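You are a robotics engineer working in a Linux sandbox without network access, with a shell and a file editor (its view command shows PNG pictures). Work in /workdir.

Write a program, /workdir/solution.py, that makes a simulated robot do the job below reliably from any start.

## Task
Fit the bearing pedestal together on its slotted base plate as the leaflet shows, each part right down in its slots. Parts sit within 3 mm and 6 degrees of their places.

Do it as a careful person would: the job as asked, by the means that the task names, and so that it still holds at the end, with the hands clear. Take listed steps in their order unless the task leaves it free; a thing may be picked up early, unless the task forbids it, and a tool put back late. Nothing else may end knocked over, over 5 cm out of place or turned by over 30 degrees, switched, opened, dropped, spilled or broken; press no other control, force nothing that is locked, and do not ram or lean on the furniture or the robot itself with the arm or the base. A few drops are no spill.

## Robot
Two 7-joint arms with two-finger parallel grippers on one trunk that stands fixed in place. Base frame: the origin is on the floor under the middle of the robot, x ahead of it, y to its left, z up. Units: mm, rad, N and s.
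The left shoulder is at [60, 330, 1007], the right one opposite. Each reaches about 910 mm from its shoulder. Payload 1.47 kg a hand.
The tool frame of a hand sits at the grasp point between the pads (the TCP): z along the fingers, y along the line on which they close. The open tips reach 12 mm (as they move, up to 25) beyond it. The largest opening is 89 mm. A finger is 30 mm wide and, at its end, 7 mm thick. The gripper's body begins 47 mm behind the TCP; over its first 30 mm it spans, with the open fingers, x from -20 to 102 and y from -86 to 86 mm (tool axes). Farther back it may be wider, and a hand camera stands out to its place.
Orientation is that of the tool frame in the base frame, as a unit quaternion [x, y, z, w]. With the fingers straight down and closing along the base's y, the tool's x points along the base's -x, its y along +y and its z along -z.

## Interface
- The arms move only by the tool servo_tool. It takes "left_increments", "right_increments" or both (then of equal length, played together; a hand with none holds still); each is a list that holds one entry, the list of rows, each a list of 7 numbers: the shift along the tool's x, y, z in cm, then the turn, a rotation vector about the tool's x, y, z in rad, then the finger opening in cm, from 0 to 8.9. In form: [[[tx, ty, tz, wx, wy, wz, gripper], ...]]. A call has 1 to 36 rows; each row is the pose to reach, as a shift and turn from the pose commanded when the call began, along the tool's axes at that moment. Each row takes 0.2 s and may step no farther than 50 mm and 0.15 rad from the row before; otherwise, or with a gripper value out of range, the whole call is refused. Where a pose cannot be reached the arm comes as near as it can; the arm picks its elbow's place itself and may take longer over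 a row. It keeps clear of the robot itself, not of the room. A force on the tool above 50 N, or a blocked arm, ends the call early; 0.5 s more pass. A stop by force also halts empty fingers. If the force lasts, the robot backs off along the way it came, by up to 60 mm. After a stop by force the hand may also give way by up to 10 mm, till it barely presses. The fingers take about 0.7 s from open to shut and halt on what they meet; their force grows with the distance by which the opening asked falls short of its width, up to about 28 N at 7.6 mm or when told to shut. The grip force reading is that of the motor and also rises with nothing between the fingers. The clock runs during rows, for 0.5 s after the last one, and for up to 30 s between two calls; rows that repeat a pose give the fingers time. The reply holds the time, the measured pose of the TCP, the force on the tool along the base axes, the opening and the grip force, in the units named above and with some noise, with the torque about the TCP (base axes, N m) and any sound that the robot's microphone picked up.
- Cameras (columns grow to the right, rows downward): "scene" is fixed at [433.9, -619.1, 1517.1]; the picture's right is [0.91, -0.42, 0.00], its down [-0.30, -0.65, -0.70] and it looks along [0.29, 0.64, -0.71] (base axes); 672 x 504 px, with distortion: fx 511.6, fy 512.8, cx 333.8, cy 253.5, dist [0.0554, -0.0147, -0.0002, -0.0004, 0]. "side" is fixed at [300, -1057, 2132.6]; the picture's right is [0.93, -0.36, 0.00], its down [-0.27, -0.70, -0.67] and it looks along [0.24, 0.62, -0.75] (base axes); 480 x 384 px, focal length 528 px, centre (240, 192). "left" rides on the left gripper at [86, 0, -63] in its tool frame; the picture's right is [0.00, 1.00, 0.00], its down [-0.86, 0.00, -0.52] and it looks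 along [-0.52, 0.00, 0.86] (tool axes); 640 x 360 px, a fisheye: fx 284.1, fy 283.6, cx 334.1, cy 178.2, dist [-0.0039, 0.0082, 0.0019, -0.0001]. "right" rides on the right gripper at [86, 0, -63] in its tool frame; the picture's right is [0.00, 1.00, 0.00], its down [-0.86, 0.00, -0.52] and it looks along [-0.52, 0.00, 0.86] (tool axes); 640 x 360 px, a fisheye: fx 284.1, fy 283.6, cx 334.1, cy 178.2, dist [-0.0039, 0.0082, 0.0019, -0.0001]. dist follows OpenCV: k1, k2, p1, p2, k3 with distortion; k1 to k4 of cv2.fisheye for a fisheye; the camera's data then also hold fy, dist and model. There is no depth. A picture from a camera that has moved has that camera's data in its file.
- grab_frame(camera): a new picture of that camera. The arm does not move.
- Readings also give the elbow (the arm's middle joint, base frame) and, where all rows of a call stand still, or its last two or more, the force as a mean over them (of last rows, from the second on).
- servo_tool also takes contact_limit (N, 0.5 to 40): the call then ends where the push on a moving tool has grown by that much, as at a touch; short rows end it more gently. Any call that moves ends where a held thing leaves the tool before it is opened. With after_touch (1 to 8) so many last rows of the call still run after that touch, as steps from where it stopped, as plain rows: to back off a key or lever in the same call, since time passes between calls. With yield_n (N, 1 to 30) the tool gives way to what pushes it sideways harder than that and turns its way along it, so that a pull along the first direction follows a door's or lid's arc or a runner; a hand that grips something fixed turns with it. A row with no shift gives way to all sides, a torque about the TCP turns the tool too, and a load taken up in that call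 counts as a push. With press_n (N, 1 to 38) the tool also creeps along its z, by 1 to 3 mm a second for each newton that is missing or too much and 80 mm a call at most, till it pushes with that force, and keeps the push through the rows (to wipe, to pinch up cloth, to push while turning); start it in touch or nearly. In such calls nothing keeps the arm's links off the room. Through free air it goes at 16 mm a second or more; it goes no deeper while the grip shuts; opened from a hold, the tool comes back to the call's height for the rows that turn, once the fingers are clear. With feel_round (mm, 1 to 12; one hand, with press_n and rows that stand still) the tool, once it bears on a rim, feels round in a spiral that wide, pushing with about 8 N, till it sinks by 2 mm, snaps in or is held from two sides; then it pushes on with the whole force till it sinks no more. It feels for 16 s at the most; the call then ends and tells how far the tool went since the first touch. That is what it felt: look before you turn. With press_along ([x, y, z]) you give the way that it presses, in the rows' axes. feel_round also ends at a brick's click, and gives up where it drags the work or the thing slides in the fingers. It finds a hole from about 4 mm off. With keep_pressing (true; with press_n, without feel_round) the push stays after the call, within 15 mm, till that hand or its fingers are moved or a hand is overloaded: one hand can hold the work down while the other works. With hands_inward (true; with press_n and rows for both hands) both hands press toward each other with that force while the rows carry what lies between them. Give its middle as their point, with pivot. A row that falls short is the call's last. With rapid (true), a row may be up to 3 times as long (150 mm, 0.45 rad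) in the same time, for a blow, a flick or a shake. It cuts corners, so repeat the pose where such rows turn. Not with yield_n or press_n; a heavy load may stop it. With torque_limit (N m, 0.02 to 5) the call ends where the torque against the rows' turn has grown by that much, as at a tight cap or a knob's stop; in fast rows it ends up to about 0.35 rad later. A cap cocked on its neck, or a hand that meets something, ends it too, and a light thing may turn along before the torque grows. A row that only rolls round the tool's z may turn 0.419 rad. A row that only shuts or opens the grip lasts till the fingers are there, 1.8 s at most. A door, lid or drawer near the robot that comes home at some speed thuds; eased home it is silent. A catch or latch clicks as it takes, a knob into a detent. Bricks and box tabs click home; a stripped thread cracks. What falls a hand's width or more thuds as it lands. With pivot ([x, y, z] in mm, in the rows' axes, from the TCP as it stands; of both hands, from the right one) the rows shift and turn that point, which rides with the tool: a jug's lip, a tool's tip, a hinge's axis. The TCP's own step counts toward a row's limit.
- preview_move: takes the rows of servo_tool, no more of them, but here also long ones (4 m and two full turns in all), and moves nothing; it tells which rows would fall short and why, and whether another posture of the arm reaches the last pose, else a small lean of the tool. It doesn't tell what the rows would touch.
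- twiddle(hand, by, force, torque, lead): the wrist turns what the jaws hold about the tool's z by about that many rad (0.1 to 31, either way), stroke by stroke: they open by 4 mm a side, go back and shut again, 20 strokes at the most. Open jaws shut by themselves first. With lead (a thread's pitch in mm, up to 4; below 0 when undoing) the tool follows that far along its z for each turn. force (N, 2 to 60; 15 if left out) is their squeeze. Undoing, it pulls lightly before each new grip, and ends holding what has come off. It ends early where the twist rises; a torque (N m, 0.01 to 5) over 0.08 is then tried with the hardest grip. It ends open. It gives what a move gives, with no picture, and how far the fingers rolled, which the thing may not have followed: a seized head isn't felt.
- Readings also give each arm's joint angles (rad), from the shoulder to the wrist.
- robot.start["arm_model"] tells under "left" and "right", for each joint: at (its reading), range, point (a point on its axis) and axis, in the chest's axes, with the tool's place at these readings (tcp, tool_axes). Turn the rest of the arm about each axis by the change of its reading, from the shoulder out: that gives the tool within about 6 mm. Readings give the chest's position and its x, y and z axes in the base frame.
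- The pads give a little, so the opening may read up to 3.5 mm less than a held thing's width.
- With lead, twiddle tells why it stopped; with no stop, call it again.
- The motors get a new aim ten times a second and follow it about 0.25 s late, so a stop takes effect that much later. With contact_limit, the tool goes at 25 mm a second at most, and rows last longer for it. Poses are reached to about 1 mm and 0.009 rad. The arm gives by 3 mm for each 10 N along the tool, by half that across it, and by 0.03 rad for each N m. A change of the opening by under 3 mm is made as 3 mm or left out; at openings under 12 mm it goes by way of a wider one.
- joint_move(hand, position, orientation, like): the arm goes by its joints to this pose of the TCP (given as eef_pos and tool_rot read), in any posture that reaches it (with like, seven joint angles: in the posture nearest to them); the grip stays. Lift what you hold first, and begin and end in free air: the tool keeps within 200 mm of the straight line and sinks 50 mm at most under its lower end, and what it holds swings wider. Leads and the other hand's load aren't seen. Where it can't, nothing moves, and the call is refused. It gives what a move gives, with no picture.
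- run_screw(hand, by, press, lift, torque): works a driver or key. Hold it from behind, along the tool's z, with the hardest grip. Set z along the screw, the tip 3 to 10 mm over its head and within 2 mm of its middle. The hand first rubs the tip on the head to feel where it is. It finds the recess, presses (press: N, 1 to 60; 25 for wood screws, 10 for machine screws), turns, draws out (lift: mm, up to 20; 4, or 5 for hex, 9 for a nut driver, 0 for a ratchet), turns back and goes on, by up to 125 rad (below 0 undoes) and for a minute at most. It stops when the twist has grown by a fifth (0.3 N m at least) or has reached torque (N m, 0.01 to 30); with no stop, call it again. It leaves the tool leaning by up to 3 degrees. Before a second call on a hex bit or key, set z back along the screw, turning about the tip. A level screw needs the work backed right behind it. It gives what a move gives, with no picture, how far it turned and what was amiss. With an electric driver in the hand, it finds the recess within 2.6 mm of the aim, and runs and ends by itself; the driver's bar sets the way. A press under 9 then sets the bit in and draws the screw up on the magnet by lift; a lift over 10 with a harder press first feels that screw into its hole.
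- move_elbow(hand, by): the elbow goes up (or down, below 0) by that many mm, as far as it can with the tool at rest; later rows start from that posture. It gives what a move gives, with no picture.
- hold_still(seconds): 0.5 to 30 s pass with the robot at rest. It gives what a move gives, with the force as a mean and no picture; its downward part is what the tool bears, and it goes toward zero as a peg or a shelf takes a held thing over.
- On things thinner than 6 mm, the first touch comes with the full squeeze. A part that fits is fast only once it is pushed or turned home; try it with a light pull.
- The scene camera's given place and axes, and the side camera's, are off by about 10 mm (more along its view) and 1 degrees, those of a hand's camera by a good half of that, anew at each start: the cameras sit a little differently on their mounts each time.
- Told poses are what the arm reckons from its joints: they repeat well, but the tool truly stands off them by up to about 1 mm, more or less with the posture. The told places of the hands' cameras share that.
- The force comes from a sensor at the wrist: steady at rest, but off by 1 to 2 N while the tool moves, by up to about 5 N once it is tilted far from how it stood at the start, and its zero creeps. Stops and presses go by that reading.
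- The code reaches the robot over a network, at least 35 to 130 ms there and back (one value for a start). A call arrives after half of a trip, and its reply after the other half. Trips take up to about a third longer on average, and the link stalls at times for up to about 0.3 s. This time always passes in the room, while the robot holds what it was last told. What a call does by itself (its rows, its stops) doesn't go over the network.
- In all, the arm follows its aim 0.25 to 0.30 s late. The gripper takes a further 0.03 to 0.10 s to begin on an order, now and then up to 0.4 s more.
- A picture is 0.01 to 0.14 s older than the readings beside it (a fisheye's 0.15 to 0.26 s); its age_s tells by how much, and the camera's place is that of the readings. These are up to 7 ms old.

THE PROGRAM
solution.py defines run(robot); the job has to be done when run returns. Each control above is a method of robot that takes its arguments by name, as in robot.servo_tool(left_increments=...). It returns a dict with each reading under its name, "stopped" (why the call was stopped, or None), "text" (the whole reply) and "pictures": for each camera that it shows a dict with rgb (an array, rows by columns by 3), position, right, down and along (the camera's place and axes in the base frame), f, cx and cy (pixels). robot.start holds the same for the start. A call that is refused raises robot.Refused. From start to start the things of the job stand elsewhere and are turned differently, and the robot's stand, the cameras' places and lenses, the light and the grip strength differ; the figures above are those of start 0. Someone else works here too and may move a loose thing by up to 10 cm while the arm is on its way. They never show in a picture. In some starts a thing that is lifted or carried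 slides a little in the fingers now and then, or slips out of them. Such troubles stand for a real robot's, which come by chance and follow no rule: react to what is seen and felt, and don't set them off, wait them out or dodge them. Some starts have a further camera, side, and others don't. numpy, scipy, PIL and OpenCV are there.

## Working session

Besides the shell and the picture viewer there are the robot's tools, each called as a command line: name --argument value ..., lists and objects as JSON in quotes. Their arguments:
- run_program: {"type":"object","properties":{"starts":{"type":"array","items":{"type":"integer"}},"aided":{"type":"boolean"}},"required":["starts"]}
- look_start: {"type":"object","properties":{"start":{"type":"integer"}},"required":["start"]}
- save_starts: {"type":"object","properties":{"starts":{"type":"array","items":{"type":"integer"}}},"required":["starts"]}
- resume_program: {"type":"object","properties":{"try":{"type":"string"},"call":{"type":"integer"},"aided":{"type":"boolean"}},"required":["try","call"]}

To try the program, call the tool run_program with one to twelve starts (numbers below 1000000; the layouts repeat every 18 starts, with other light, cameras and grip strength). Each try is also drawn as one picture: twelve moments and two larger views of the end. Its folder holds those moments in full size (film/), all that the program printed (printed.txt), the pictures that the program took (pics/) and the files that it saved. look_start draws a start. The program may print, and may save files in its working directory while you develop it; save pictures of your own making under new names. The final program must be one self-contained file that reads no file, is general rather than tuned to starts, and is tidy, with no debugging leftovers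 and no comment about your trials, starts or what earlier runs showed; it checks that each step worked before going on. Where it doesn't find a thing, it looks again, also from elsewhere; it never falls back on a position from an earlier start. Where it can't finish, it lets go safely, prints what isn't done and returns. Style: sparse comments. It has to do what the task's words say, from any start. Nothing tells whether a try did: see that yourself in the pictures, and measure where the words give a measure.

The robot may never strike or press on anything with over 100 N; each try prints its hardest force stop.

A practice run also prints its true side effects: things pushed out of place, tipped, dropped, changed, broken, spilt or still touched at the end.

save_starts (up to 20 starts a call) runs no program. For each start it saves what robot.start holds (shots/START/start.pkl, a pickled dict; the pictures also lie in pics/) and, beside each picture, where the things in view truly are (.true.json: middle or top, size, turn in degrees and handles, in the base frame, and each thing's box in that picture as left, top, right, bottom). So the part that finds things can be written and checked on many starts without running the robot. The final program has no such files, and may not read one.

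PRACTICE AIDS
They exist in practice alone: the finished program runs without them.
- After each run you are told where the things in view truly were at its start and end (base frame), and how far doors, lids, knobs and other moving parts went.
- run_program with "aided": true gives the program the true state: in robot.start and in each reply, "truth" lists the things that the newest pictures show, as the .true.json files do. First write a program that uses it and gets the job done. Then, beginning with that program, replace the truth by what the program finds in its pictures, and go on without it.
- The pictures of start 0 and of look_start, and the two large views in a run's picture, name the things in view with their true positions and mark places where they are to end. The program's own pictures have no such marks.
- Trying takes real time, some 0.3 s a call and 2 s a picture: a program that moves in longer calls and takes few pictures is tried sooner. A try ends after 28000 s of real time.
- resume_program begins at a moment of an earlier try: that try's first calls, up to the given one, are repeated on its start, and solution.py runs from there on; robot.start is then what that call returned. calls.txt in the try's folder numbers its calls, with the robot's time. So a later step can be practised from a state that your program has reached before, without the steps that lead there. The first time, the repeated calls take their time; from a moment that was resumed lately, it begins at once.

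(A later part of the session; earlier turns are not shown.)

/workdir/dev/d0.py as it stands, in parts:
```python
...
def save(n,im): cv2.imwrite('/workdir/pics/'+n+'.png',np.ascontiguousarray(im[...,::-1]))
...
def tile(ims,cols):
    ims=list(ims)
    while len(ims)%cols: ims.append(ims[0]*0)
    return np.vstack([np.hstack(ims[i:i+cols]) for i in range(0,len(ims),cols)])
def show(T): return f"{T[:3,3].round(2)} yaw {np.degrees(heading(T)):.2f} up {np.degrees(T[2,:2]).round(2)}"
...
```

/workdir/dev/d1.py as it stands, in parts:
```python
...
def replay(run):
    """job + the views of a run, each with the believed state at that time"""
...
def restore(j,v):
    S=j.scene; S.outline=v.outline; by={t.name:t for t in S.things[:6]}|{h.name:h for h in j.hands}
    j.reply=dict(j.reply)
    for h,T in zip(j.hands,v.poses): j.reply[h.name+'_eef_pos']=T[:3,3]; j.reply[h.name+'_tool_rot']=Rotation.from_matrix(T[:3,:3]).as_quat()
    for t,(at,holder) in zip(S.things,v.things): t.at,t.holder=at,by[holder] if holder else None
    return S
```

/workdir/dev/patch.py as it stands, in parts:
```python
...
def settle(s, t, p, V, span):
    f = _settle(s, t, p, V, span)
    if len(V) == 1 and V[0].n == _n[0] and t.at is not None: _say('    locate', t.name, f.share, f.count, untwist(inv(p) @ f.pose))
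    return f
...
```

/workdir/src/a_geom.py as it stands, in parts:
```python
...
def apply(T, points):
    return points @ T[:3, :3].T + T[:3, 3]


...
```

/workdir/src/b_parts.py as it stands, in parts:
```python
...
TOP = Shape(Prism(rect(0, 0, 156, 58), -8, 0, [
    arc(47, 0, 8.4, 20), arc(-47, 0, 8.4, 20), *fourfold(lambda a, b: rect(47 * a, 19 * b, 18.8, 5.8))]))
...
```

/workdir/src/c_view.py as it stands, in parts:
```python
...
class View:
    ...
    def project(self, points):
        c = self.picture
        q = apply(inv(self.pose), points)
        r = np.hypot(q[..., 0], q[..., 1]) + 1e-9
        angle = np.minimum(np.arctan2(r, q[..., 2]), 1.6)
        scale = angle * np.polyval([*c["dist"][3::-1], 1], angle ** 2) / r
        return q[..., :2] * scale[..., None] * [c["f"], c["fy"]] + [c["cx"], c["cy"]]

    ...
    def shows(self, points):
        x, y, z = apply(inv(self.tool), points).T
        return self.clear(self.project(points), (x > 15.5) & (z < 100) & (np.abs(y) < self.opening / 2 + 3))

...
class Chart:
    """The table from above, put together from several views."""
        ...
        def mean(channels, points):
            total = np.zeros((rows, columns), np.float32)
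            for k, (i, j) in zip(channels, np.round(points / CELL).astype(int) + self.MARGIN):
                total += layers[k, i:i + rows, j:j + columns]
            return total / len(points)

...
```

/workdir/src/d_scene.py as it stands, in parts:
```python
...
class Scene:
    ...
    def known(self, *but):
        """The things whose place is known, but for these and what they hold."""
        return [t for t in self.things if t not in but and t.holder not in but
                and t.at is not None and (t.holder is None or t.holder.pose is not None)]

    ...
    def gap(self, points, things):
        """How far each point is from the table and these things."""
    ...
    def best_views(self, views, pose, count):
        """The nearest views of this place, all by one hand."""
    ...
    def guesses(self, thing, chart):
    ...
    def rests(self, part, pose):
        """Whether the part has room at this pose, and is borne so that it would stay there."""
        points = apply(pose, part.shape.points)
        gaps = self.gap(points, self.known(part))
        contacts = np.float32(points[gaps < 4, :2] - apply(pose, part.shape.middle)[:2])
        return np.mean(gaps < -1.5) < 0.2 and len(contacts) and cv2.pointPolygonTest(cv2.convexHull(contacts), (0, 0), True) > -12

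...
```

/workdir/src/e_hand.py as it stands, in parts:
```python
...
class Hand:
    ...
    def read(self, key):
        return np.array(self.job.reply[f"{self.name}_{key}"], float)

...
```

```bash
cd /workdir; for k in 6 8; do echo == $k; grep -v "^      " runs/024_start$k/log.txt | cut -c1-230 | head -150; done
```

```text
== 6
[33] calibrate -> left 4 [-3.98 -0.88  5.52 -0.14 -0.05  0.61]
[67] calibrate -> right 4 [-1.84 -2.37 -6.23  0.01  0.12  0.12]
[67] seek leaflet 16
[67] candidates ->  | 0.87 164 [890. -51. 874.]
[67] seek -> [825.4 -50.4 741.2] yaw -0.1 up [0. 0.] None
[67] seek base plate 16
[67] candidates ->  | 0.76 1831 [604. -31. 745.]
[67] seek -> [604.  -30.9 748.9] yaw 166.2 up [-0.1 -0. ] None
[67] seek large board 16
[67] candidates ->  | 0.70 2835 [669. 251. 749.]
[67] seek -> [668.9 251.5 758.2] yaw -98.9 up [-0.   0.1] None
[67] seek small board 16
[67] candidates ->  | 0.74 2532 [ 626. -326.  749.]  | 0.35 2474 [ 616. -309.  748.]
[67] seek -> [ 625.6 -326.4  757.6] yaw -60.7 up [0. 0.] None
[67] seek plate rest 16
[67] candidates ->  | 0.82 835 [490. 216. 749.]
[67] seek -> [490.  215.8 757.1] yaw 89.7 up [-0. -0.] None
[67] seek top plate 16
[67] candidates ->  | 0.74 994 [577.  97. 759.]  | 0.74 994 [577.  97. 759.]  | 0.34 1021 [524.  19. 754.]
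[67] seek -> [577.4  96.4 763. ] yaw 55.1 up [3.9 1.3] None
[67] seek boss 16
[67] candidates ->  | 0.90 201 [767.  39. 753.]  | 0.87 191 [668. -31. 761.]  | 0.49 258 [771.  40. 753.]  | 0.44 247 [766.  38. 753.]
[67] seek -> [766.7  39.  747.1] yaw 0.0 up [ 0.1 -0. ] None
[67] seek boss 16
[67] candidates ->  | 0.87 191 [668. -31. 761.]  | 0.34 202 [670. -32. 760.]  | 0.39 72 [745. 305. 771.]  | 0.31 214 [668. -31. 761.]
[67] seek -> [668.3 -31.3 755.3] yaw -0.0 up [ 0.  -0.1] None
[67] review -> 
[67] park boss
[67] take_hold right boss [668.3 -31.3 755.3] yaw -0.0 up [ 0.  -0.1] grasp [ 0.   0.  28.4] [ 0.  0. -1.] 26 0.00 goal [ 540. -160.  747.] yaw -60.0 up [0. 0.]
[73]     locate boss 0.85 66 [-0.07 -0.18  0.06 -0.04  0.05  0.  ]
[76] take_hold -> True 24.10 [ 0.38 -0.24 -0.16  0.08  0.05  0.06] [-0.6 -0.1  0.2]
[83]     held 0.90 42 [ 0.07  0.14 -0.09 -0.02  0.04  0.  ] 0.00 0 [0. 0. 0. 0. 0. 0.]
[86]     parked [ 0.52 -0.01  0.45]
[88] park top plate
[88] take_hold left top plate [577.4  96.4 763. ] yaw 55.1 up [3.9 1.3] grasp [ 0.  0. 14.] [ 0.  0. -1.] 58 0.00 goal [540. 420. 748.] yaw 60.0 up [0. 0.]
[95]     locate top plate 0.86 347 [-0.76 -0.3  -0.65  0.89  0.05 -0.11]
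[98] take_hold -> True 58.00 [ 0.12 -0.19  0.26 -0.05 -0.17  0.05] [-0.3 -0.4  0.5]
[100]   !! servo_tool stopped in row 1 (left hand): the held thing left the tool; the commanded pose is now the measured one []
[100] TROUBLE a top plate slipped out of the fingers
[130] seek top plate 8
[130] candidates ->  | 0.82 1011 [576.  97. 759.]  | 0.77 1066 [576.  97. 759.]  | 0.74 938 [575.  96. 756.]  | 0.39 908 [523.  20. 750.]
[130] seek -> [576.2  96.8 762.6] yaw 55.3 up [4.  1.7] None
[130] review -> 
[130] park top plate
[130] take_hold left top plate [576.2  96.8 762.6] yaw 55.3 up [4.  1.7] grasp [ 0.  0. 14.] [ 0.  0. -1.] 58 0.00 goal [540. 420. 748.] yaw 60.0 up [0. 0.]
[136]     locate top plate 0.87 348 [-0.43 -1.2   0.01  0.52  0.31 -0.36]
[139] take_hold -> True 58.00 [ 0.19 -0.41  0.07  0.05 -0.28 -0.03] [ 0.1  0.1 -0.1]
[146]     held 0.85 308 [ 0.18  0.19 -0.24 -0.14  0.18  0.12] 0.00 0 [0. 0. 0. 0. 0. 0.]
[149]     parked [0.41 0.08 1.17]
[151] take_hold left web [726.  242.5 758.3] yaw -98.9 up [-0.2  0.1] grasp [ 0.    0.   53.89] [ 0.  0. -1.] 5 0.00 goal [608.8 -13.3 748.1] yaw -13.6 up [0.1 0. ]
[156]     locate large board 0.82 795 [-0.3  -0.33  1.05  0.01 -0.06 -0.06]
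[159] take_hold -> True 4.70 [-0.34  0.42  0.4   0.03 -0.19  0.24] [0. 0. 0.]
[161] seat left web [  0. -19.   0.] yaw 180.0 up [-0. -0.]
[165]     held 0.40 148 [ 0.   -0.18  0.   -0.29 -0.    0.05] 0.00 0 [0. 0. 0. 0. 0. 0.]
[165]     locate base plate 0.85 429 [ 0.55 -0.5   0.59  0.01 -0.01 -0.24]
[169]     held 0.36 148 [ 0.   -0.14  0.   -0.31 -0.   -0.02] 0.00 0 [0. 0. 0. 0. 0. 0.]
[169]     locate base plate 0.83 311 [-0.02  0.16  0.41 -0.01  0.    0.01]
[171]     touch [-0.16  0.12  4.84] [-0.1  0.3 -4.6]
[172]     felt [-2.19 -0.03 -0.16] stopped in row 2 (left hand): it sank and bears again, or is held from two sides; the commanded pose is now the measured one
[174]     pressed True [-2.    0.12 -0.16] [-0.4  0.6 -3.5]
[178]     locate base plate 0.85 572 [ 2.13 -0.32 -0.14 -0.05 -0.02  0.17]
[178] drag base plate [-55.  25.   0.] [601.9 -30.5 748.9] yaw 166.3 up [-0.  -0.1]
[178] take_hold right web [606.4 -12.  748.9] yaw -13.7 up [0.  0.1] grasp [ 0.    0.   35.89] [ 0.  0. -1.] 5 0.00 goal [551.4  13.  748.9] yaw -13.7 up [0.  0.1]
[185]     locate base plate 0.83 572 [-0.48  0.17 -0.95  0.06  0.07  0.16]
[188] take_hold -> True 4.70 [ 0.18  0.4  -0.17 -0.13 -0.2  -0.16] [-0.2  0.3  0.7]
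[191]     dragged [ 7.2 -4.7  2.9] [-0.18 -0.33  0.13] [ 6.78 -5.23  3.23]
[198]     locate base plate 0.80 573 [-1.38  0.43  0.03  0.09  0.02 -0.16]
[198] drag -> [548.4  -7.1 748. ] yaw 166.6 up [-0.   0.1]
[198] take_hold left web [676.3 250.6 759.3] yaw -99.0 up [-0.1  0.1] grasp [ 0.    0.   53.89] [ 0.  0. -1.] 5 0.00 goal [543.9 -25.6 748. ] yaw -13.4 up [ 0.  -0.1]
[204]     locate large board 0.87 542 [ 0.55 -0.1  -0.24 -0.   -0.03 -0.05]
[207] take_hold -> True 4.70 [ 0.26 -0.12  0.34 -0.05 -0.07  0.05] [-0.2  0.9  0.1]
[209] seat left web [ 0. 19. -0.] yaw 180.0 up [-0.  0.]
[213]     held 0.45 147 [ 0.   -0.17 -0.   -0.21  0.    0.06] 0.00 0 [0. 0. 0. 0. 0. 0.]
[213]     locate base plate 0.80 619 [ 0.64 -0.35  0.51 -0.12 -0.03 -0.13]
[217]     held 0.39 147 [ 0.    0.12 -0.    0.    0.    0.13] 0.00 0 [0. 0. 0. 0. 0. 0.]
[217]     locate base plate 0.73 363 [-0.19  0.19  0.42  0.03 -0.05 -0.  ]
[219]     touch [0.14 0.4  0.05] [-0.2  0.6 -2.9]
[221]     pressed True [0.41 0.14 0.05] [-0.6  0.7 -2.5]
[225]     locate base plate 0.83 692 [-0.02  0.07 -0.25 -0.06  0.05  0.  ]
[225] take_hold right gusset [ 630.  -415.6  757.5] yaw -150.7 up [-0.1  0.1] grasp [ 2.    0.   37.89] [ 0.  0. -1.] 5 0.17 goal [534.   37.6 748.7] yaw 76.4 up [0.1 0. ]
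[232]     locate small board 0.83 794 [ 0.06 -0.22  0.31 -0.01  0.08 -0.07]
[235] take_hold -> True 4.70 [-0.19  0.2   0.08  0.12  0.1   0.08] [-0.6  0.1  1. ]
[237] seat right gusset [ 24. -40.   0.] yaw -90.0 up [0. 0.]
[241]     held 0.79 52 [ 0.    0.26  0.   -0.11  0.    0.03] 0.00 0 [0. 0. 0. 0. 0. 0.]
[241]     locate base plate 0.72 967 [-0.29  0.03 -1.05  0.02 -0.03  0.25]
[244]     held 0.33 15 [ 0.    0.24 -0.    0.06  0.    0.03] 0.00 0 [0. 0. 0. 0. 0. 0.]
[244]     locate base plate 0.79 736 [ 0.38 -0.09  0.53 -0.02  0.06  0.  ]
[246]     touch [ 3.38 -0.74 15.81] [-0.9 -0.3  1.9]
[247]     felt [-0.15 -0.23  9.12] stopped in row 2 (right hand): it sank and bears again, or is held from two sides; the commanded pose is now the measured one
[248]     touch [-0.15 -0.23  9.12] [-0.6  0.5  1.4]
[249]     felt [-0.7   0.86  8.84] None
[251]     pressed True [-0.67  0.67  8.84] [-0.7 -0.1  1.2]
[254]     caught [-3.14  3.51] 1.35
[258]     locate base plate 0.72 913 [ 0.02  0.82 -0.17  0.01  0.01  0.28]
[276]     inspect web [0.72 0.54 0.42]
[276]     inspect web [0.71 0.49 0.45]
[276]     inspect gusset [0.74 0.45 0.4 ]
[276] take_hold right gusset [ 670.2 -324.3  757.8] yaw 29.2 up [0.1 0. ] grasp [ 2.    0.   37.89] [ 0.  0. -1.] 5 0.17 goal [580.4  25.9 747.9] yaw 76.9 up [ 0. -0.]
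[281]     locate small board 0.90 719 [-0.06 -0.26  0.14 -0.01 -0.01  0.02]
[284] take_hold -> True 4.70 [-0.33  0.31 -0.07 -0.11  0.04  0.06] [-0.3  0.1  1. ]
[286] seat right gusset [-24. -40.   0.] yaw -90.0 up [ 0. -0.]
[290]     held 0.77 26 [-0.    0.06 -0.   -0.01 -0.    0.  ] 0.00 0 [0. 0. 0. 0. 0. 0.]
[290]     locate base plate 0.79 976 [ 0.08 -0.03  0.14  0.01  0.    0.06]
[293]     held 1.00 26 [ 0.    0.06 -0.   -0.04  0.    0.  ] 0.00 0 [0. 0. 0. 0. 0. 0.]
[293]     locate base plate 0.80 560 [ 0.13  0.06  0.14 -0.01  0.05 -0.02]
[295]     touch [-0.29 -0.3  -0.12] [-0.6 -0.1  1.2]
[297]     pressed True [-0.29 -0.3  -0.12] [-0.3  0.   1. ]
[301]     locate base plate 0.81 877 [ 0.02  0.15 -0.02 -0.01 -0.07 -0.05]
[301] take_hold right gusset [ 699.3 -376.7  758. ] yaw 29.3 up [ 0.1 -0. ] grasp [ 2.    0.   37.89] [ 0.  0. -1.] 5 0.17 goal [515.3 -41.2 748.1] yaw -103.1 up [-0.  0.]
[307]     locate small board 0.84 641 [-0.4   0.28  0.01 -0.08  0.08  0.02]
[310] take_hold -> True 4.70 [0.05 0.27 0.38 0.01 0.15 0.04] [-0.4  0.3  1.1]
[312] seat right gusset [24. 40.  0.] yaw 90.0 up [-0. -0.]
[316]     held 0.65 52 [ 0.    0.05 -0.    0.12 -0.    0.01] 0.00 0 [0. 0. 0. 0. 0. 0.]
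[316]     locate base plate 0.78 1039 [-0.59 -0.17  0.19  0.02  0.03  0.04]
[320]     held 0.77 13 [-0.    0.01 -0.    0.    0.    0.  ] 0.00 0 [0. 0. 0. 0. 0. 0.]
[320]     locate base plate 0.80 776 [ 0.11  0.2  -0.08 -0.    0.02  0.01]
[322]     touch [-0.32 -0.18 -0.66] [-0.7  0.   0.9]
[324]     pressed True [-0.35 -0.09 -0.66] [-0.8 -0.2  1.4]
[328]     locate base plate 0.80 970 [ 0.01  0.15  0.18  0.04 -0.02 -0.03]
[328] take_hold right gusset [ 600.2 -363.   757.9] yaw -150.7 up [ 0.  -0.1] grasp [ 2.    0.   37.89] [ 0.  0. -1.] 5 0.17 goal [562.5 -52.4 748.4] yaw -103.1 up [0. 0.]
[334]     locate small board 0.88 581 [ 0.37  0.59 -0.09  0.05 -0.08 -0.  ]
[337] take_hold -> True 4.70 [ 0.07 -0.02 -0.02  0.02 -0.07  0.16] [-0.3 -0.1  1. ]
[339] seat right gusset [-24.  40.   0.] yaw 90.0 up [0. 0.]
[343]     held 0.96 52 [-0.    0.13 -0.    0.3   0.    0.02] 0.00 0 [0. 0. 0. 0. 0. 0.]
[343]     locate base plate 0.76 1097 [ 0.24 -0.36 -0.35  0.02 -0.04 -0.04]
[347]     held 0.00 0 [0. 0. 0. 0. 0. 0.] 0.00 0 [0. 0. 0. 0. 0. 0.]
[347]     locate base plate 0.79 811 [-0.34  0.17  0.23 -0.04 -0.    0.05]
[349]     touch [-0.47 -0.38 -0.26] [-0.2  0.3  1.2]
[351]     pressed True [-0.47 -0.38 -0.26] [-0.3  0.1  0.9]
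[355]     locate base plate 0.81 1054 [ 0.19 -0.12 -0.45 -0.01  0.   -0.01]
[355] take_hold right rib [ 581.  -245.8  757.8] yaw 29.3 up [ 0. -0.] grasp [ 0.    0.   59.89] [ 0.  0. -1.] 5 0.00 goal [616.3 -23.5 747.8] yaw 76.9 up [ 0. -0.]
[360]     locate small board 0.94 502 [-0.01 -0.62  0.2   0.05 -0.04  0.02]
[363] take_hold -> True 4.70 [-0.18  0.03 -0.27 -0.02 -0.02 -0.  ] [-0.3  0.1  0.8]
[365] seat right rib [-70.   0.   0.] yaw -90.0 up [-0. -0.]
[369]     held 0.92 90 [0.   0.09 0.   0.08 0.   0.09] 0.00 0 [0. 0. 0. 0. 0. 0.]
[369]     locate base plate 0.79 1207 [ 0.49  0.18  0.02  0.06 -0.01  0.03]
[373]     held 0.90 90 [ 0.   -0.04  0.    0.    0.    0.07] 0.00 0 [0. 0. 0. 0. 0. 0.]
[373]     locate base plate 0.77 1081 [-0.4   0.17  0.09  0.11 -0.   -0.02]
[375]     touch [-0.04  0.22 -0.06] [-0.1  0.2 -0.8]
[377]     pressed True [ 0.2   0.07 -0.06] [-0.3  0.2 -1.1]
[381]     locate base plate 0.78 1155 [-0.16 -0.16  0.09  0.01 -0.04  0.02]
[381] take_hold right rib [ 605.9 -291.5  758. ] yaw 29.3 up [ 0.1 -0. ] grasp [ 0.    0.   59.89] [ 0.  0. -1.] 5 0.00 goal [480.    7.9 748.1] yaw 77.0 up [-0.2  0. ]
[386]     locate small board 0.95 318 [ 0.31 -0.16 -0.2   0.01 -0.02  0.09]
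[389] take_hold -> True 4.70 [ 0.04  0.4   0.3   0.18  0.05 -0.06] [-0.8  0.4  1.4]
[391] seat right rib [70.  0.  0.] yaw -90.0 up [-0.  0.]
[395]     held 0.88 89 [0.   0.09 0.   0.16 0.   0.17] 0.00 0 [0. 0. 0. 0. 0. 0.]
[395]     locate base plate 0.76 1278 [-0.02 -0.03  0.36  0.06  0.08  0.  ]
[398]     held 0.89 135 [0.   0.05 0.   0.05 0.   0.03] 0.00 0 [0. 0. 0. 0. 0. 0.]
[398]     locate base plate 0.76 1219 [ 0.07 -0.25  0.03 -0.03 -0.05 -0.03]
[400]     touch [-0.2   0.45 -0.63] [-0.3  0.2 -1.3]
== 8
[33] calibrate -> left 4 [ 0.83 -2.49 -0.16 -0.49  0.13  0.54]
[67] calibrate -> right 4 [-7.67 -2.51  4.5  -0.14  0.08  0.36]
[67] seek leaflet 16
[67] candidates ->  | 0.83 152 [912.  59. 873.]
[67] seek -> [846.7  58.7 740.4] yaw 0.5 up [ 0. -0.] None
[67] seek base plate 16
[67] candidates ->  | 0.85 1870 [580.  66. 744.]
[67] seek -> [580.4  65.5 748.3] yaw 175.8 up [-0. -0.] None
[67] seek large board 16
[67] candidates ->  | 0.76 3114 [676. 365. 749.]
[67] seek -> [675.5 364.8 758.4] yaw -87.4 up [0.1 0. ] None
[67] seek small board 16
[67] candidates ->  | 0.85 2559 [ 677. -171.  750.]  | 0.36 2422 [ 676. -159.  748.]
[67] seek -> [ 677.1 -171.3  758.5] yaw -84.2 up [-0.  -0.1] None
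[67] seek plate rest 16
[67] candidates ->  | 0.53 888 [454. 307. 749.]
[67] seek -> [453.8 307.3 756.6] yaw 80.5 up [-0.  0.] None
[67] seek top plate 16
[67] candidates ->
[67] seek -> None None
[67] seek boss 16
[67] candidates ->  | 0.77 200 [646. 195. 753.]  | 0.74 179 [495. 473. 753.]  | 0.55 85 [739. 446. 771.]  | 0.41 221 [495. 473. 753.]
[67] seek -> [646.1 194.5 747.8] yaw -0.0 up [-0. -0.] None
[67] seek boss 16
[67] candidates ->  | 0.74 179 [495. 473. 753.]  | 0.55 85 [739. 446. 771.]  | 0.41 221 [495. 473. 753.]  | 0.39 219 [495. 473. 753.]
[67] seek -> [495.  473.2 747.8] yaw 0.0 up [ 0.  -0.2] None
[68]     split [ 471.6 -239.6  973.4] yaw -87.9 up [ 7.5 -6.5] 135.35 888.75 677.65
[89] seek top plate 20
[89] candidates ->
[89] seek -> None None
[97]     split [ 702.3 -299.3  935.2] yaw -5.0 up [ 3.3 -0.1] 30.74 896.51 839.21
[111]     split [702.5 299.2 935.2] yaw 4.8 up [3.2 0. ] 30.64 896.53 840.97
[118] seek top plate 28
[118] candidates ->
[118] seek -> None None
[137] seek top plate 32
[137] candidates ->
[137] seek -> None None
[158] seek top plate 36
[158] candidates ->
[158] seek -> None None
[158] TROUBLE a top plate was not found
[160] real 721.42 cpu 227.65 MB 724
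```

```bash
cd /workdir; grep -v "^      " runs/024_start6/log.txt | cut -c1-230 | sed -n '150,260p'; echo; cat runs/024_start6/printed.txt | head -20; cat dev/t16.py; cat dev/t15.py | head -40
```

```text
[400]     touch [-0.2   0.45 -0.63] [-0.3  0.2 -1.3]
[402]     pressed True [-0.38  0.31 -0.73] [-0.1  0.2 -1.2]
[406]     locate base plate 0.80 1216 [ 0.15 -0.1   0.02 -0.04  0.06  0.02]
[406] take_hold left lug [629.4 338.5 759.1] yaw -9.1 up [0.1 0.1] grasp [ 0.    0.   45.89] [ 0.  0. -1.] 5 0.00 goal [435.1  18.7 748.3] yaw 77.0 up [-0.2 -0. ]
[413]     locate large board 0.84 352 [ 0.35 -0.55  0.1  -0.02 -0.1  -0.17]
[416] take_hold -> True 4.70 [ 0.17  0.27 -0.15 -0.12  0.1  -0.18] [ 0.3  0.8 -0.1]
[418] seat left lug [116.  -0.   0.] yaw -90.0 up [-0. -0.]
[422]     held 0.88 57 [ 0.    0.17  0.   -0.    0.    0.01] 0.00 0 [0. 0. 0. 0. 0. 0.]
[422]     locate base plate 0.81 1469 [-0.01  0.07  0.78 -0.01  0.06 -0.15]
[425]     held 0.91 57 [ 0.    0.02  0.   -0.03  0.   -0.01] 0.00 0 [0. 0. 0. 0. 0. 0.]
[425]     locate base plate 0.82 780 [ 0.09 -0.13  0.11 -0.1  -0.03  0.03]
[427]     touch [ 0.18 -0.51  6.59] [-0.1  0.8 -1.1]
[428]     felt [-0.29  0.41 -0.09] None
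[430]     pressed True [-0.38  0.46  0.  ] [-0.2 -1.8  0. ]
[434]     locate base plate 0.84 1271 [ 0.56  0.27 -0.32 -0.   -0.02  0.12]
[434] take_hold left lug [621.1 289.  759.1] yaw -9.2 up [ 0.1 -0. ] grasp [ 0.    0.   45.89] [ 0.  0. -1.] 5 0.00 goal [660.4 -33.7 749.1] yaw -103.0 up [0.  0.1]
[440]     locate large board 0.90 253 [-0.13  0.41 -0.43 -0.   -0.06 -0.03]
[443] take_hold -> True 4.70 [-0.03  0.02  0.21  0.06  0.31  0.08] [ 0.1  0.6 -0.1]
[445] seat left lug [-116.    0.    0.] yaw 90.0 up [0. 0.]
[449]     held 0.95 57 [ 0.    0.24  0.   -0.03  0.    0.04] 0.00 0 [0. 0. 0. 0. 0. 0.]
[449]     locate base plate 0.78 1549 [ 0.47 -0.72 -0.03 -0.05 -0.07 -0.04]
[453]     held 0.95 57 [-0.    0.    0.   -0.14 -0.    0.  ] 0.00 0 [0. 0. 0. 0. 0. 0.]
[453]     locate base plate 0.81 791 [ 0.17 -0.16  0.33 -0.11  0.02  0.03]
[455]     touch [0.98 0.2  2.58] [-0.1 -0.1 -0.1]
[457]     pressed True [0.82 0.56 2.48] [-0.1  0.3 -0.1]
[461]     locate base plate 0.80 1404 [-0.3   0.02 -0.11 -0.08 -0.02 -0.06]
[461] take_hold left top plate [540.4 420.1 748. ] yaw 60.0 up [0. 0.] grasp [ 0.  0. 14.] [ 0.  0. -1.] 58 0.00 goal [547.2  -6.8 817.2] yaw -13.1 up [-0.   0.2]
[467]     locate top plate 0.87 352 [-0.16  0.08  0.28 -0.12  0.06 -0.22]
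[470] take_hold -> True 58.00 [ 0.48  0.   -0.18 -0.22 -0.12  0.12] [-1.1  1.3 -0.1]
[472] seat left top plate [ 0. -0. 68.] yaw 180.0 up [0. 0.]
[473]   !! joint_move stopped (left hand): the held thing left the tool; the commanded pose is now the measured one []
[473] TROUBLE a top plate slipped out of the fingers
[502] seek top plate 8
[502] candidates ->
[502] seek -> None None
[502] seek web 8
[502] candidates ->
[502] seek -> None None
[502] seek web 8
[502] candidates ->
[502] seek -> None None
[502] seek rib 8
[502] candidates ->
[502] seek -> None None
[502] seek gusset 8
[502] candidates ->
[502] seek -> None None
[502] seek gusset 8
[502] candidates ->
[502] seek -> None None
[521] seek top plate 12
[521] candidates ->
[521] seek -> None None
[521] seek web 12
[521] candidates ->
[521] seek -> None None
[521] seek web 12
[521] candidates ->
[521] seek -> None None
[521] seek rib 12
[521] candidates ->
[521] seek -> None None
[521] seek rib 12
[521] candidates ->
[521] seek -> None None
[521] seek gusset 12
[521] candidates ->  | 0.40 393 [622.   6. 777.]  | 0.39 399 [625.  18. 775.]
[535] candidates ->  | 0.36 353 [622.   4. 777.]
[535] look_closer -> gusset None
[535] seek -> None None
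[535] seek gusset 12
[535] candidates ->  | 0.40 393 [622.   6. 777.]  | 0.39 399 [625.  18. 775.]
[547] candidates ->  | 0.42 344 [622.   7. 775.]
[547] look_closer -> gusset None
[547] seek -> None None
[547] seek gusset 12
[547] candidates ->  | 0.40 393 [622.   6. 777.]  | 0.39 399 [625.  18. 775.]
[559] candidates ->  | 0.41 357 [622.   5. 778.]
[559] look_closer -> gusset None
[559] seek -> None None
[559] seek gusset 12
[559] candidates ->  | 0.40 393 [622.   6. 777.]  | 0.39 399 [625.  18. 775.]
[571] candidates ->  | 0.44 357 [622.   6. 777.]
[571] look_closer -> gusset None
[571] seek -> None None
[578]     split [ 701.6 -299.3  935.3] yaw -4.6 up [3.3 0.2] 30.83 896.19 838.58
[592]     split [702.2 299.3 935.2] yaw 4.9 up [3.2 0. ] 30.83 896.27 840.80
[599] seek top plate 20
[599] candidates ->
[599] seek -> None None
[599] seek web 20
[599] candidates ->
[599] seek -> None None
[599] seek web 20
[599] candidates ->
[599] seek -> None None
[599] seek rib 20
[599] candidates ->
[599] seek -> None None
[599] seek rib 20
[599] candidates ->
[599] seek -> None None
[599] seek gusset 20
[599] candidates ->  | 0.36 367 [633.   2. 779.]
[611] candidates ->  | 0.30 409 [633.   3. 779.]
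[611] look_closer -> gusset None
[611] seek -> None None
[611] seek gusset 20
[611] candidates ->  | 0.36 367 [633.   2. 779.]
[623] candidates ->  | 0.33 410 [632.   4. 778.]
[623] look_closer -> gusset None

a top plate slipped out of the fingers; looking again
a top plate slipped out of the fingers; looking again
solution.py:653: RuntimeWarning: overflow encountered in square
  return np.dstack([np.exp(-0.5 * (gaps / 1.4) ** 2) * telling, telling])
a top plate was not found; looking again
Traceback (most recent call last):
  File "solution.py", line 2044, in run
    try: _run(_Proxy(robot))
         ~~~~^^^^^^^^^^^^^^^
  File "solution.py", line 1969, in run
    job.assemble()
    ~~~~~~~~~~~~^^
  File "solution.py", line 1935, in assemble
    self.take_stock()
    ~~~~~~~~~~~~~~~^^
  File "solution.py", line 2007, in g
    try: r = f(s, *a, **k)
             ~^^^^^^^^^^^^
  File "solution.py", line 1927, in take_stock
    self.review()
exec(open('/workdir/dev/d1.py').read())
j,V=replay('024_start7')
ims=[]
for n in (650,719,746,774,801,829,860,889):
    A=[v for v in V if v.n<=n][-4:]; S=restore(j,A[-1]); c=np.array([550,-15,752.])
    v=min(A,key=lambda v:np.linalg.norm((v.pose[:3,3]-c)[:2]-[0,-60]))
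    u=v.project(c); im=cv2.resize(cv2.getRectSubPix(v.image,(120,120),tuple(map(float,u))),None,fx=4,fy=4,interpolation=cv2.INTER_CUBIC); im=np.clip(im*1.8,0,255).astype(np.uint8)
    cv2.putText(im,str(n),(5,20),0,.7,(255,255,0),2); ims.append(im)
for n in (326,359,392):
    v=[v for v in V if v.n<=n][-1]; S=restore(j,v); p=[t for t in S.things if t.holder in j.hands][0]
    ims.append(draw(v,[(p.shape,p.pose)],3,[(fingers(5),p.holder.pose)],(480,480)))
save('a',tile(ims,4)); print(A[-1].truth[:3])
exec(open('/workdir/dev/d1.py').read())
for run in ('023_start0','023_start1','023_start2'):
    j,V=replay(run); A=V[-4:]; S=restore(j,A[-1]); S.base.put(S.settle(S.base,S.base.pose,A,6).pose); t0=time.time()
    out=[]
    for p in S.parts(S.base):
        r=[S.proud(p,A) is not None]
        at=p.at; p.at=shifted(at,-4*Z); r.append(S.proud(p,A) is not None); p.at=at
        out.append(f'{p.name} {r}')
    print(run,out,time.time()-t0)
```

```bash
cd /workdir; cat > dev/t17.py <<'E'
exec(open('/workdir/dev/d1.py').read())
j,V=replay('024_start6')
A=[v for v in V if 473<v.n<=521]; print([v.n for v in A])
S=restore(j,A[0]); c=apply(S.base.pose,40*Z); ims=[]
for v in A:
    if v.shows(c[None]).all():
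        u=v.project(c); im=cv2.resize(cv2.getRectSubPix(v.image,(240,200),tuple(map(float,u))),None,fx=2,fy=2,interpolation=cv2.INTER_CUBIC); ims.append(np.clip(im*1.5,0,255).astype(np.uint8))
save('a',tile(ims[:8],4)); print([t for t in A[-1].truth if 'top' in t['name']]); print(show(S.base.pose))
E
python dev/t17.py
```

```text
[477, 481, 484, 487, 492, 496, 499, 502, 506, 511, 516, 521]
[{'name': 'top plate', 'centre': [541.0, -17.0, 819.0], 'size': [156.0, 58.0, 8.0], 'yaw': -22.0, 'tilt': 0, 'foot_top_z': [815.0, 823.0]}]
[547.26  -6.62 749.2 ] yaw 166.89 up [ 0.01 -0.18]
```

View /workdir/pics/a.png

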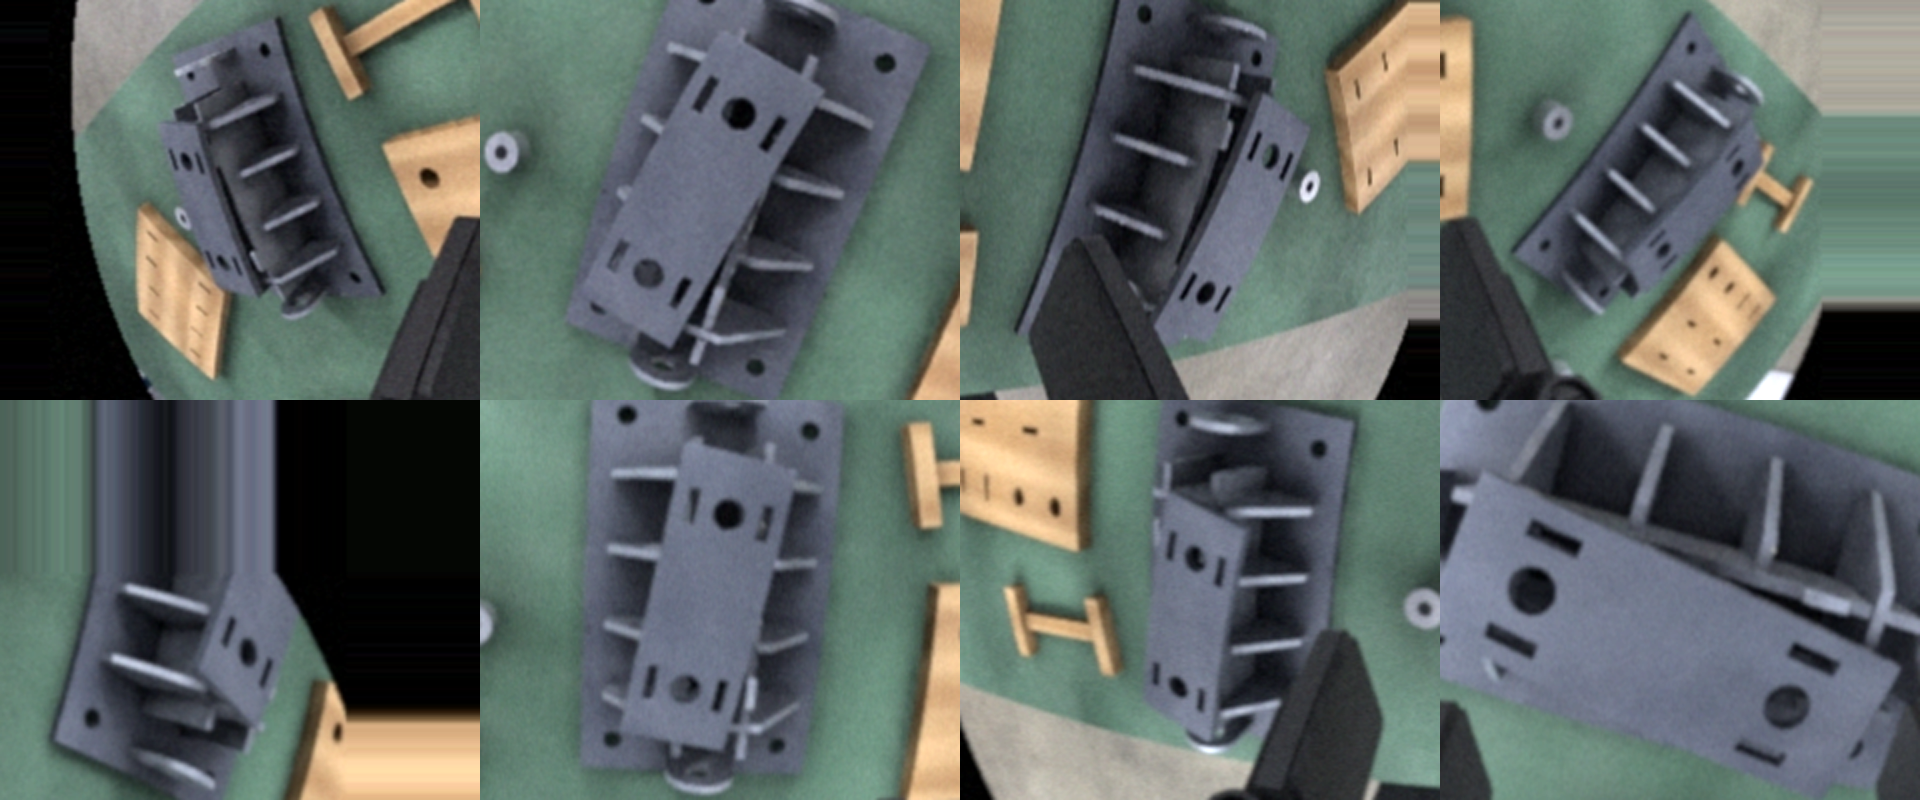

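```bash
cd /workdir; cat > dev/t18.py <<'E'
exec(open('/workdir/dev/d1.py').read())
j,V=replay('024_start8')
A=[v for v in V if v.n<=67]; S=restore(j,[v for v in V if v.n>67][0]); 
for t in S.things[:8]: print(t.name, t.at is not None and show(t.pose))
print([t for t in A[1].truth+A[0].truth if 'top' in t['name'] or 'rest' in t['name']])
C=Chart(A,740.)
for p in S.guesses(S.top,C):
    f=S.settle(S.top,p,S.best_views(A,p,3),5); pts=apply(f.pose,TOP.points); g=S.gap(pts,S.known(S.top))
    print(show(p),'->',show(f.pose),round(f.share,2),f.count,S.rests(S.top,f.pose),np.mean(g<-1.5),np.mean(g<4))
E
python dev/t18.py
```

```text
leaflet [846.72  58.66 740.38] yaw 0.55 up [ 0.   -0.01]
base plate [580.44  65.55 748.28] yaw 175.76 up [-0.01 -0.01]
large board [675.52 364.83 758.39] yaw -87.43 up [0.07 0.05]
small board [ 677.08 -171.29  758.53] yaw -84.24 up [-0.03 -0.07]
top plate False
plate rest [453.81 307.27 756.65] yaw 80.54 up [-0.  0.]
boss [646.13 194.55 747.81] yaw -0.00 up [-0.02 -0.01]
boss [495.04 473.25 747.75] yaw 0.00 up [ 0.02 -0.17]
[{'name': 'top plate', 'centre': [420.0, 252.0, 760.0], 'size': [156.0, 58.0, 8.0], 'yaw': -28.0, 'tilt': 0, 'foot_top_z': [755.0, 764.0]}, {'name': 'plate rest', 'centre': [455.0, 307.0, 748.0], 'size': [148.0, 70.0, 16.0], 'yaw': -100.0, 'tilt': 0, 'foot_top_z': [740.0, 756.0]}, {'name': 'top plate', 'centre': [420.0, 252.0, 760.0], 'size': [156.0, 58.0, 8.0], 'yaw': -28.0, 'tilt': 0, 'foot_top_z': [755.0, 764.0]}, {'name': 'plate rest', 'centre': [455.0, 307.0, 748.0], 'size': [148.0, 70.0, 16.0], 'yaw': -100.0, 'tilt': 0, 'foot_top_z': [740.0, 756.0]}]
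[480.   72.5 748. ] yaw 85.00 up [0. 0.] -> [479.64  73.94 752.54] yaw 85.75 up [ 0.01 -8.1 ] 0.27 897 True 0.14583333333333334 0.78125
[410.  262.5 748. ] yaw 152.50 up [0. 0.] -> [416.93 257.17 754.63] yaw 152.86 up [ 1.83 -3.52] 0.46 970 False 0.09970238095238096 0.22470238095238096
[417.5 252.5 757. ] yaw 155.00 up [0. 0.] -> [418.64 251.26 765.09] yaw 151.73 up [-0.47  0.09] 0.75 1048 False 0.0 0.05803571428571429
[675.   57.5 757. ] yaw 85.00 up [0. 0.] -> [679.67  58.58 747.3 ] yaw 88.53 up [ 4.82 -7.97] 0.44 462 False 0.45535714285714285 0.9122023809523809
[420. 250. 765.] yaw 152.50 up [0. 0.] -> [418.76 251.21 765.09] yaw 151.74 up [-0.44  0.08] 0.75 1048 False 0.0 0.05803571428571429
[672.5  60.  765. ] yaw 87.50 up [0. 0.] -> [673.99  54.64 760.86] yaw 88.35 up [10.67 -9.31] 0.23 862 True 0.13095238095238096 0.39732142857142855
```

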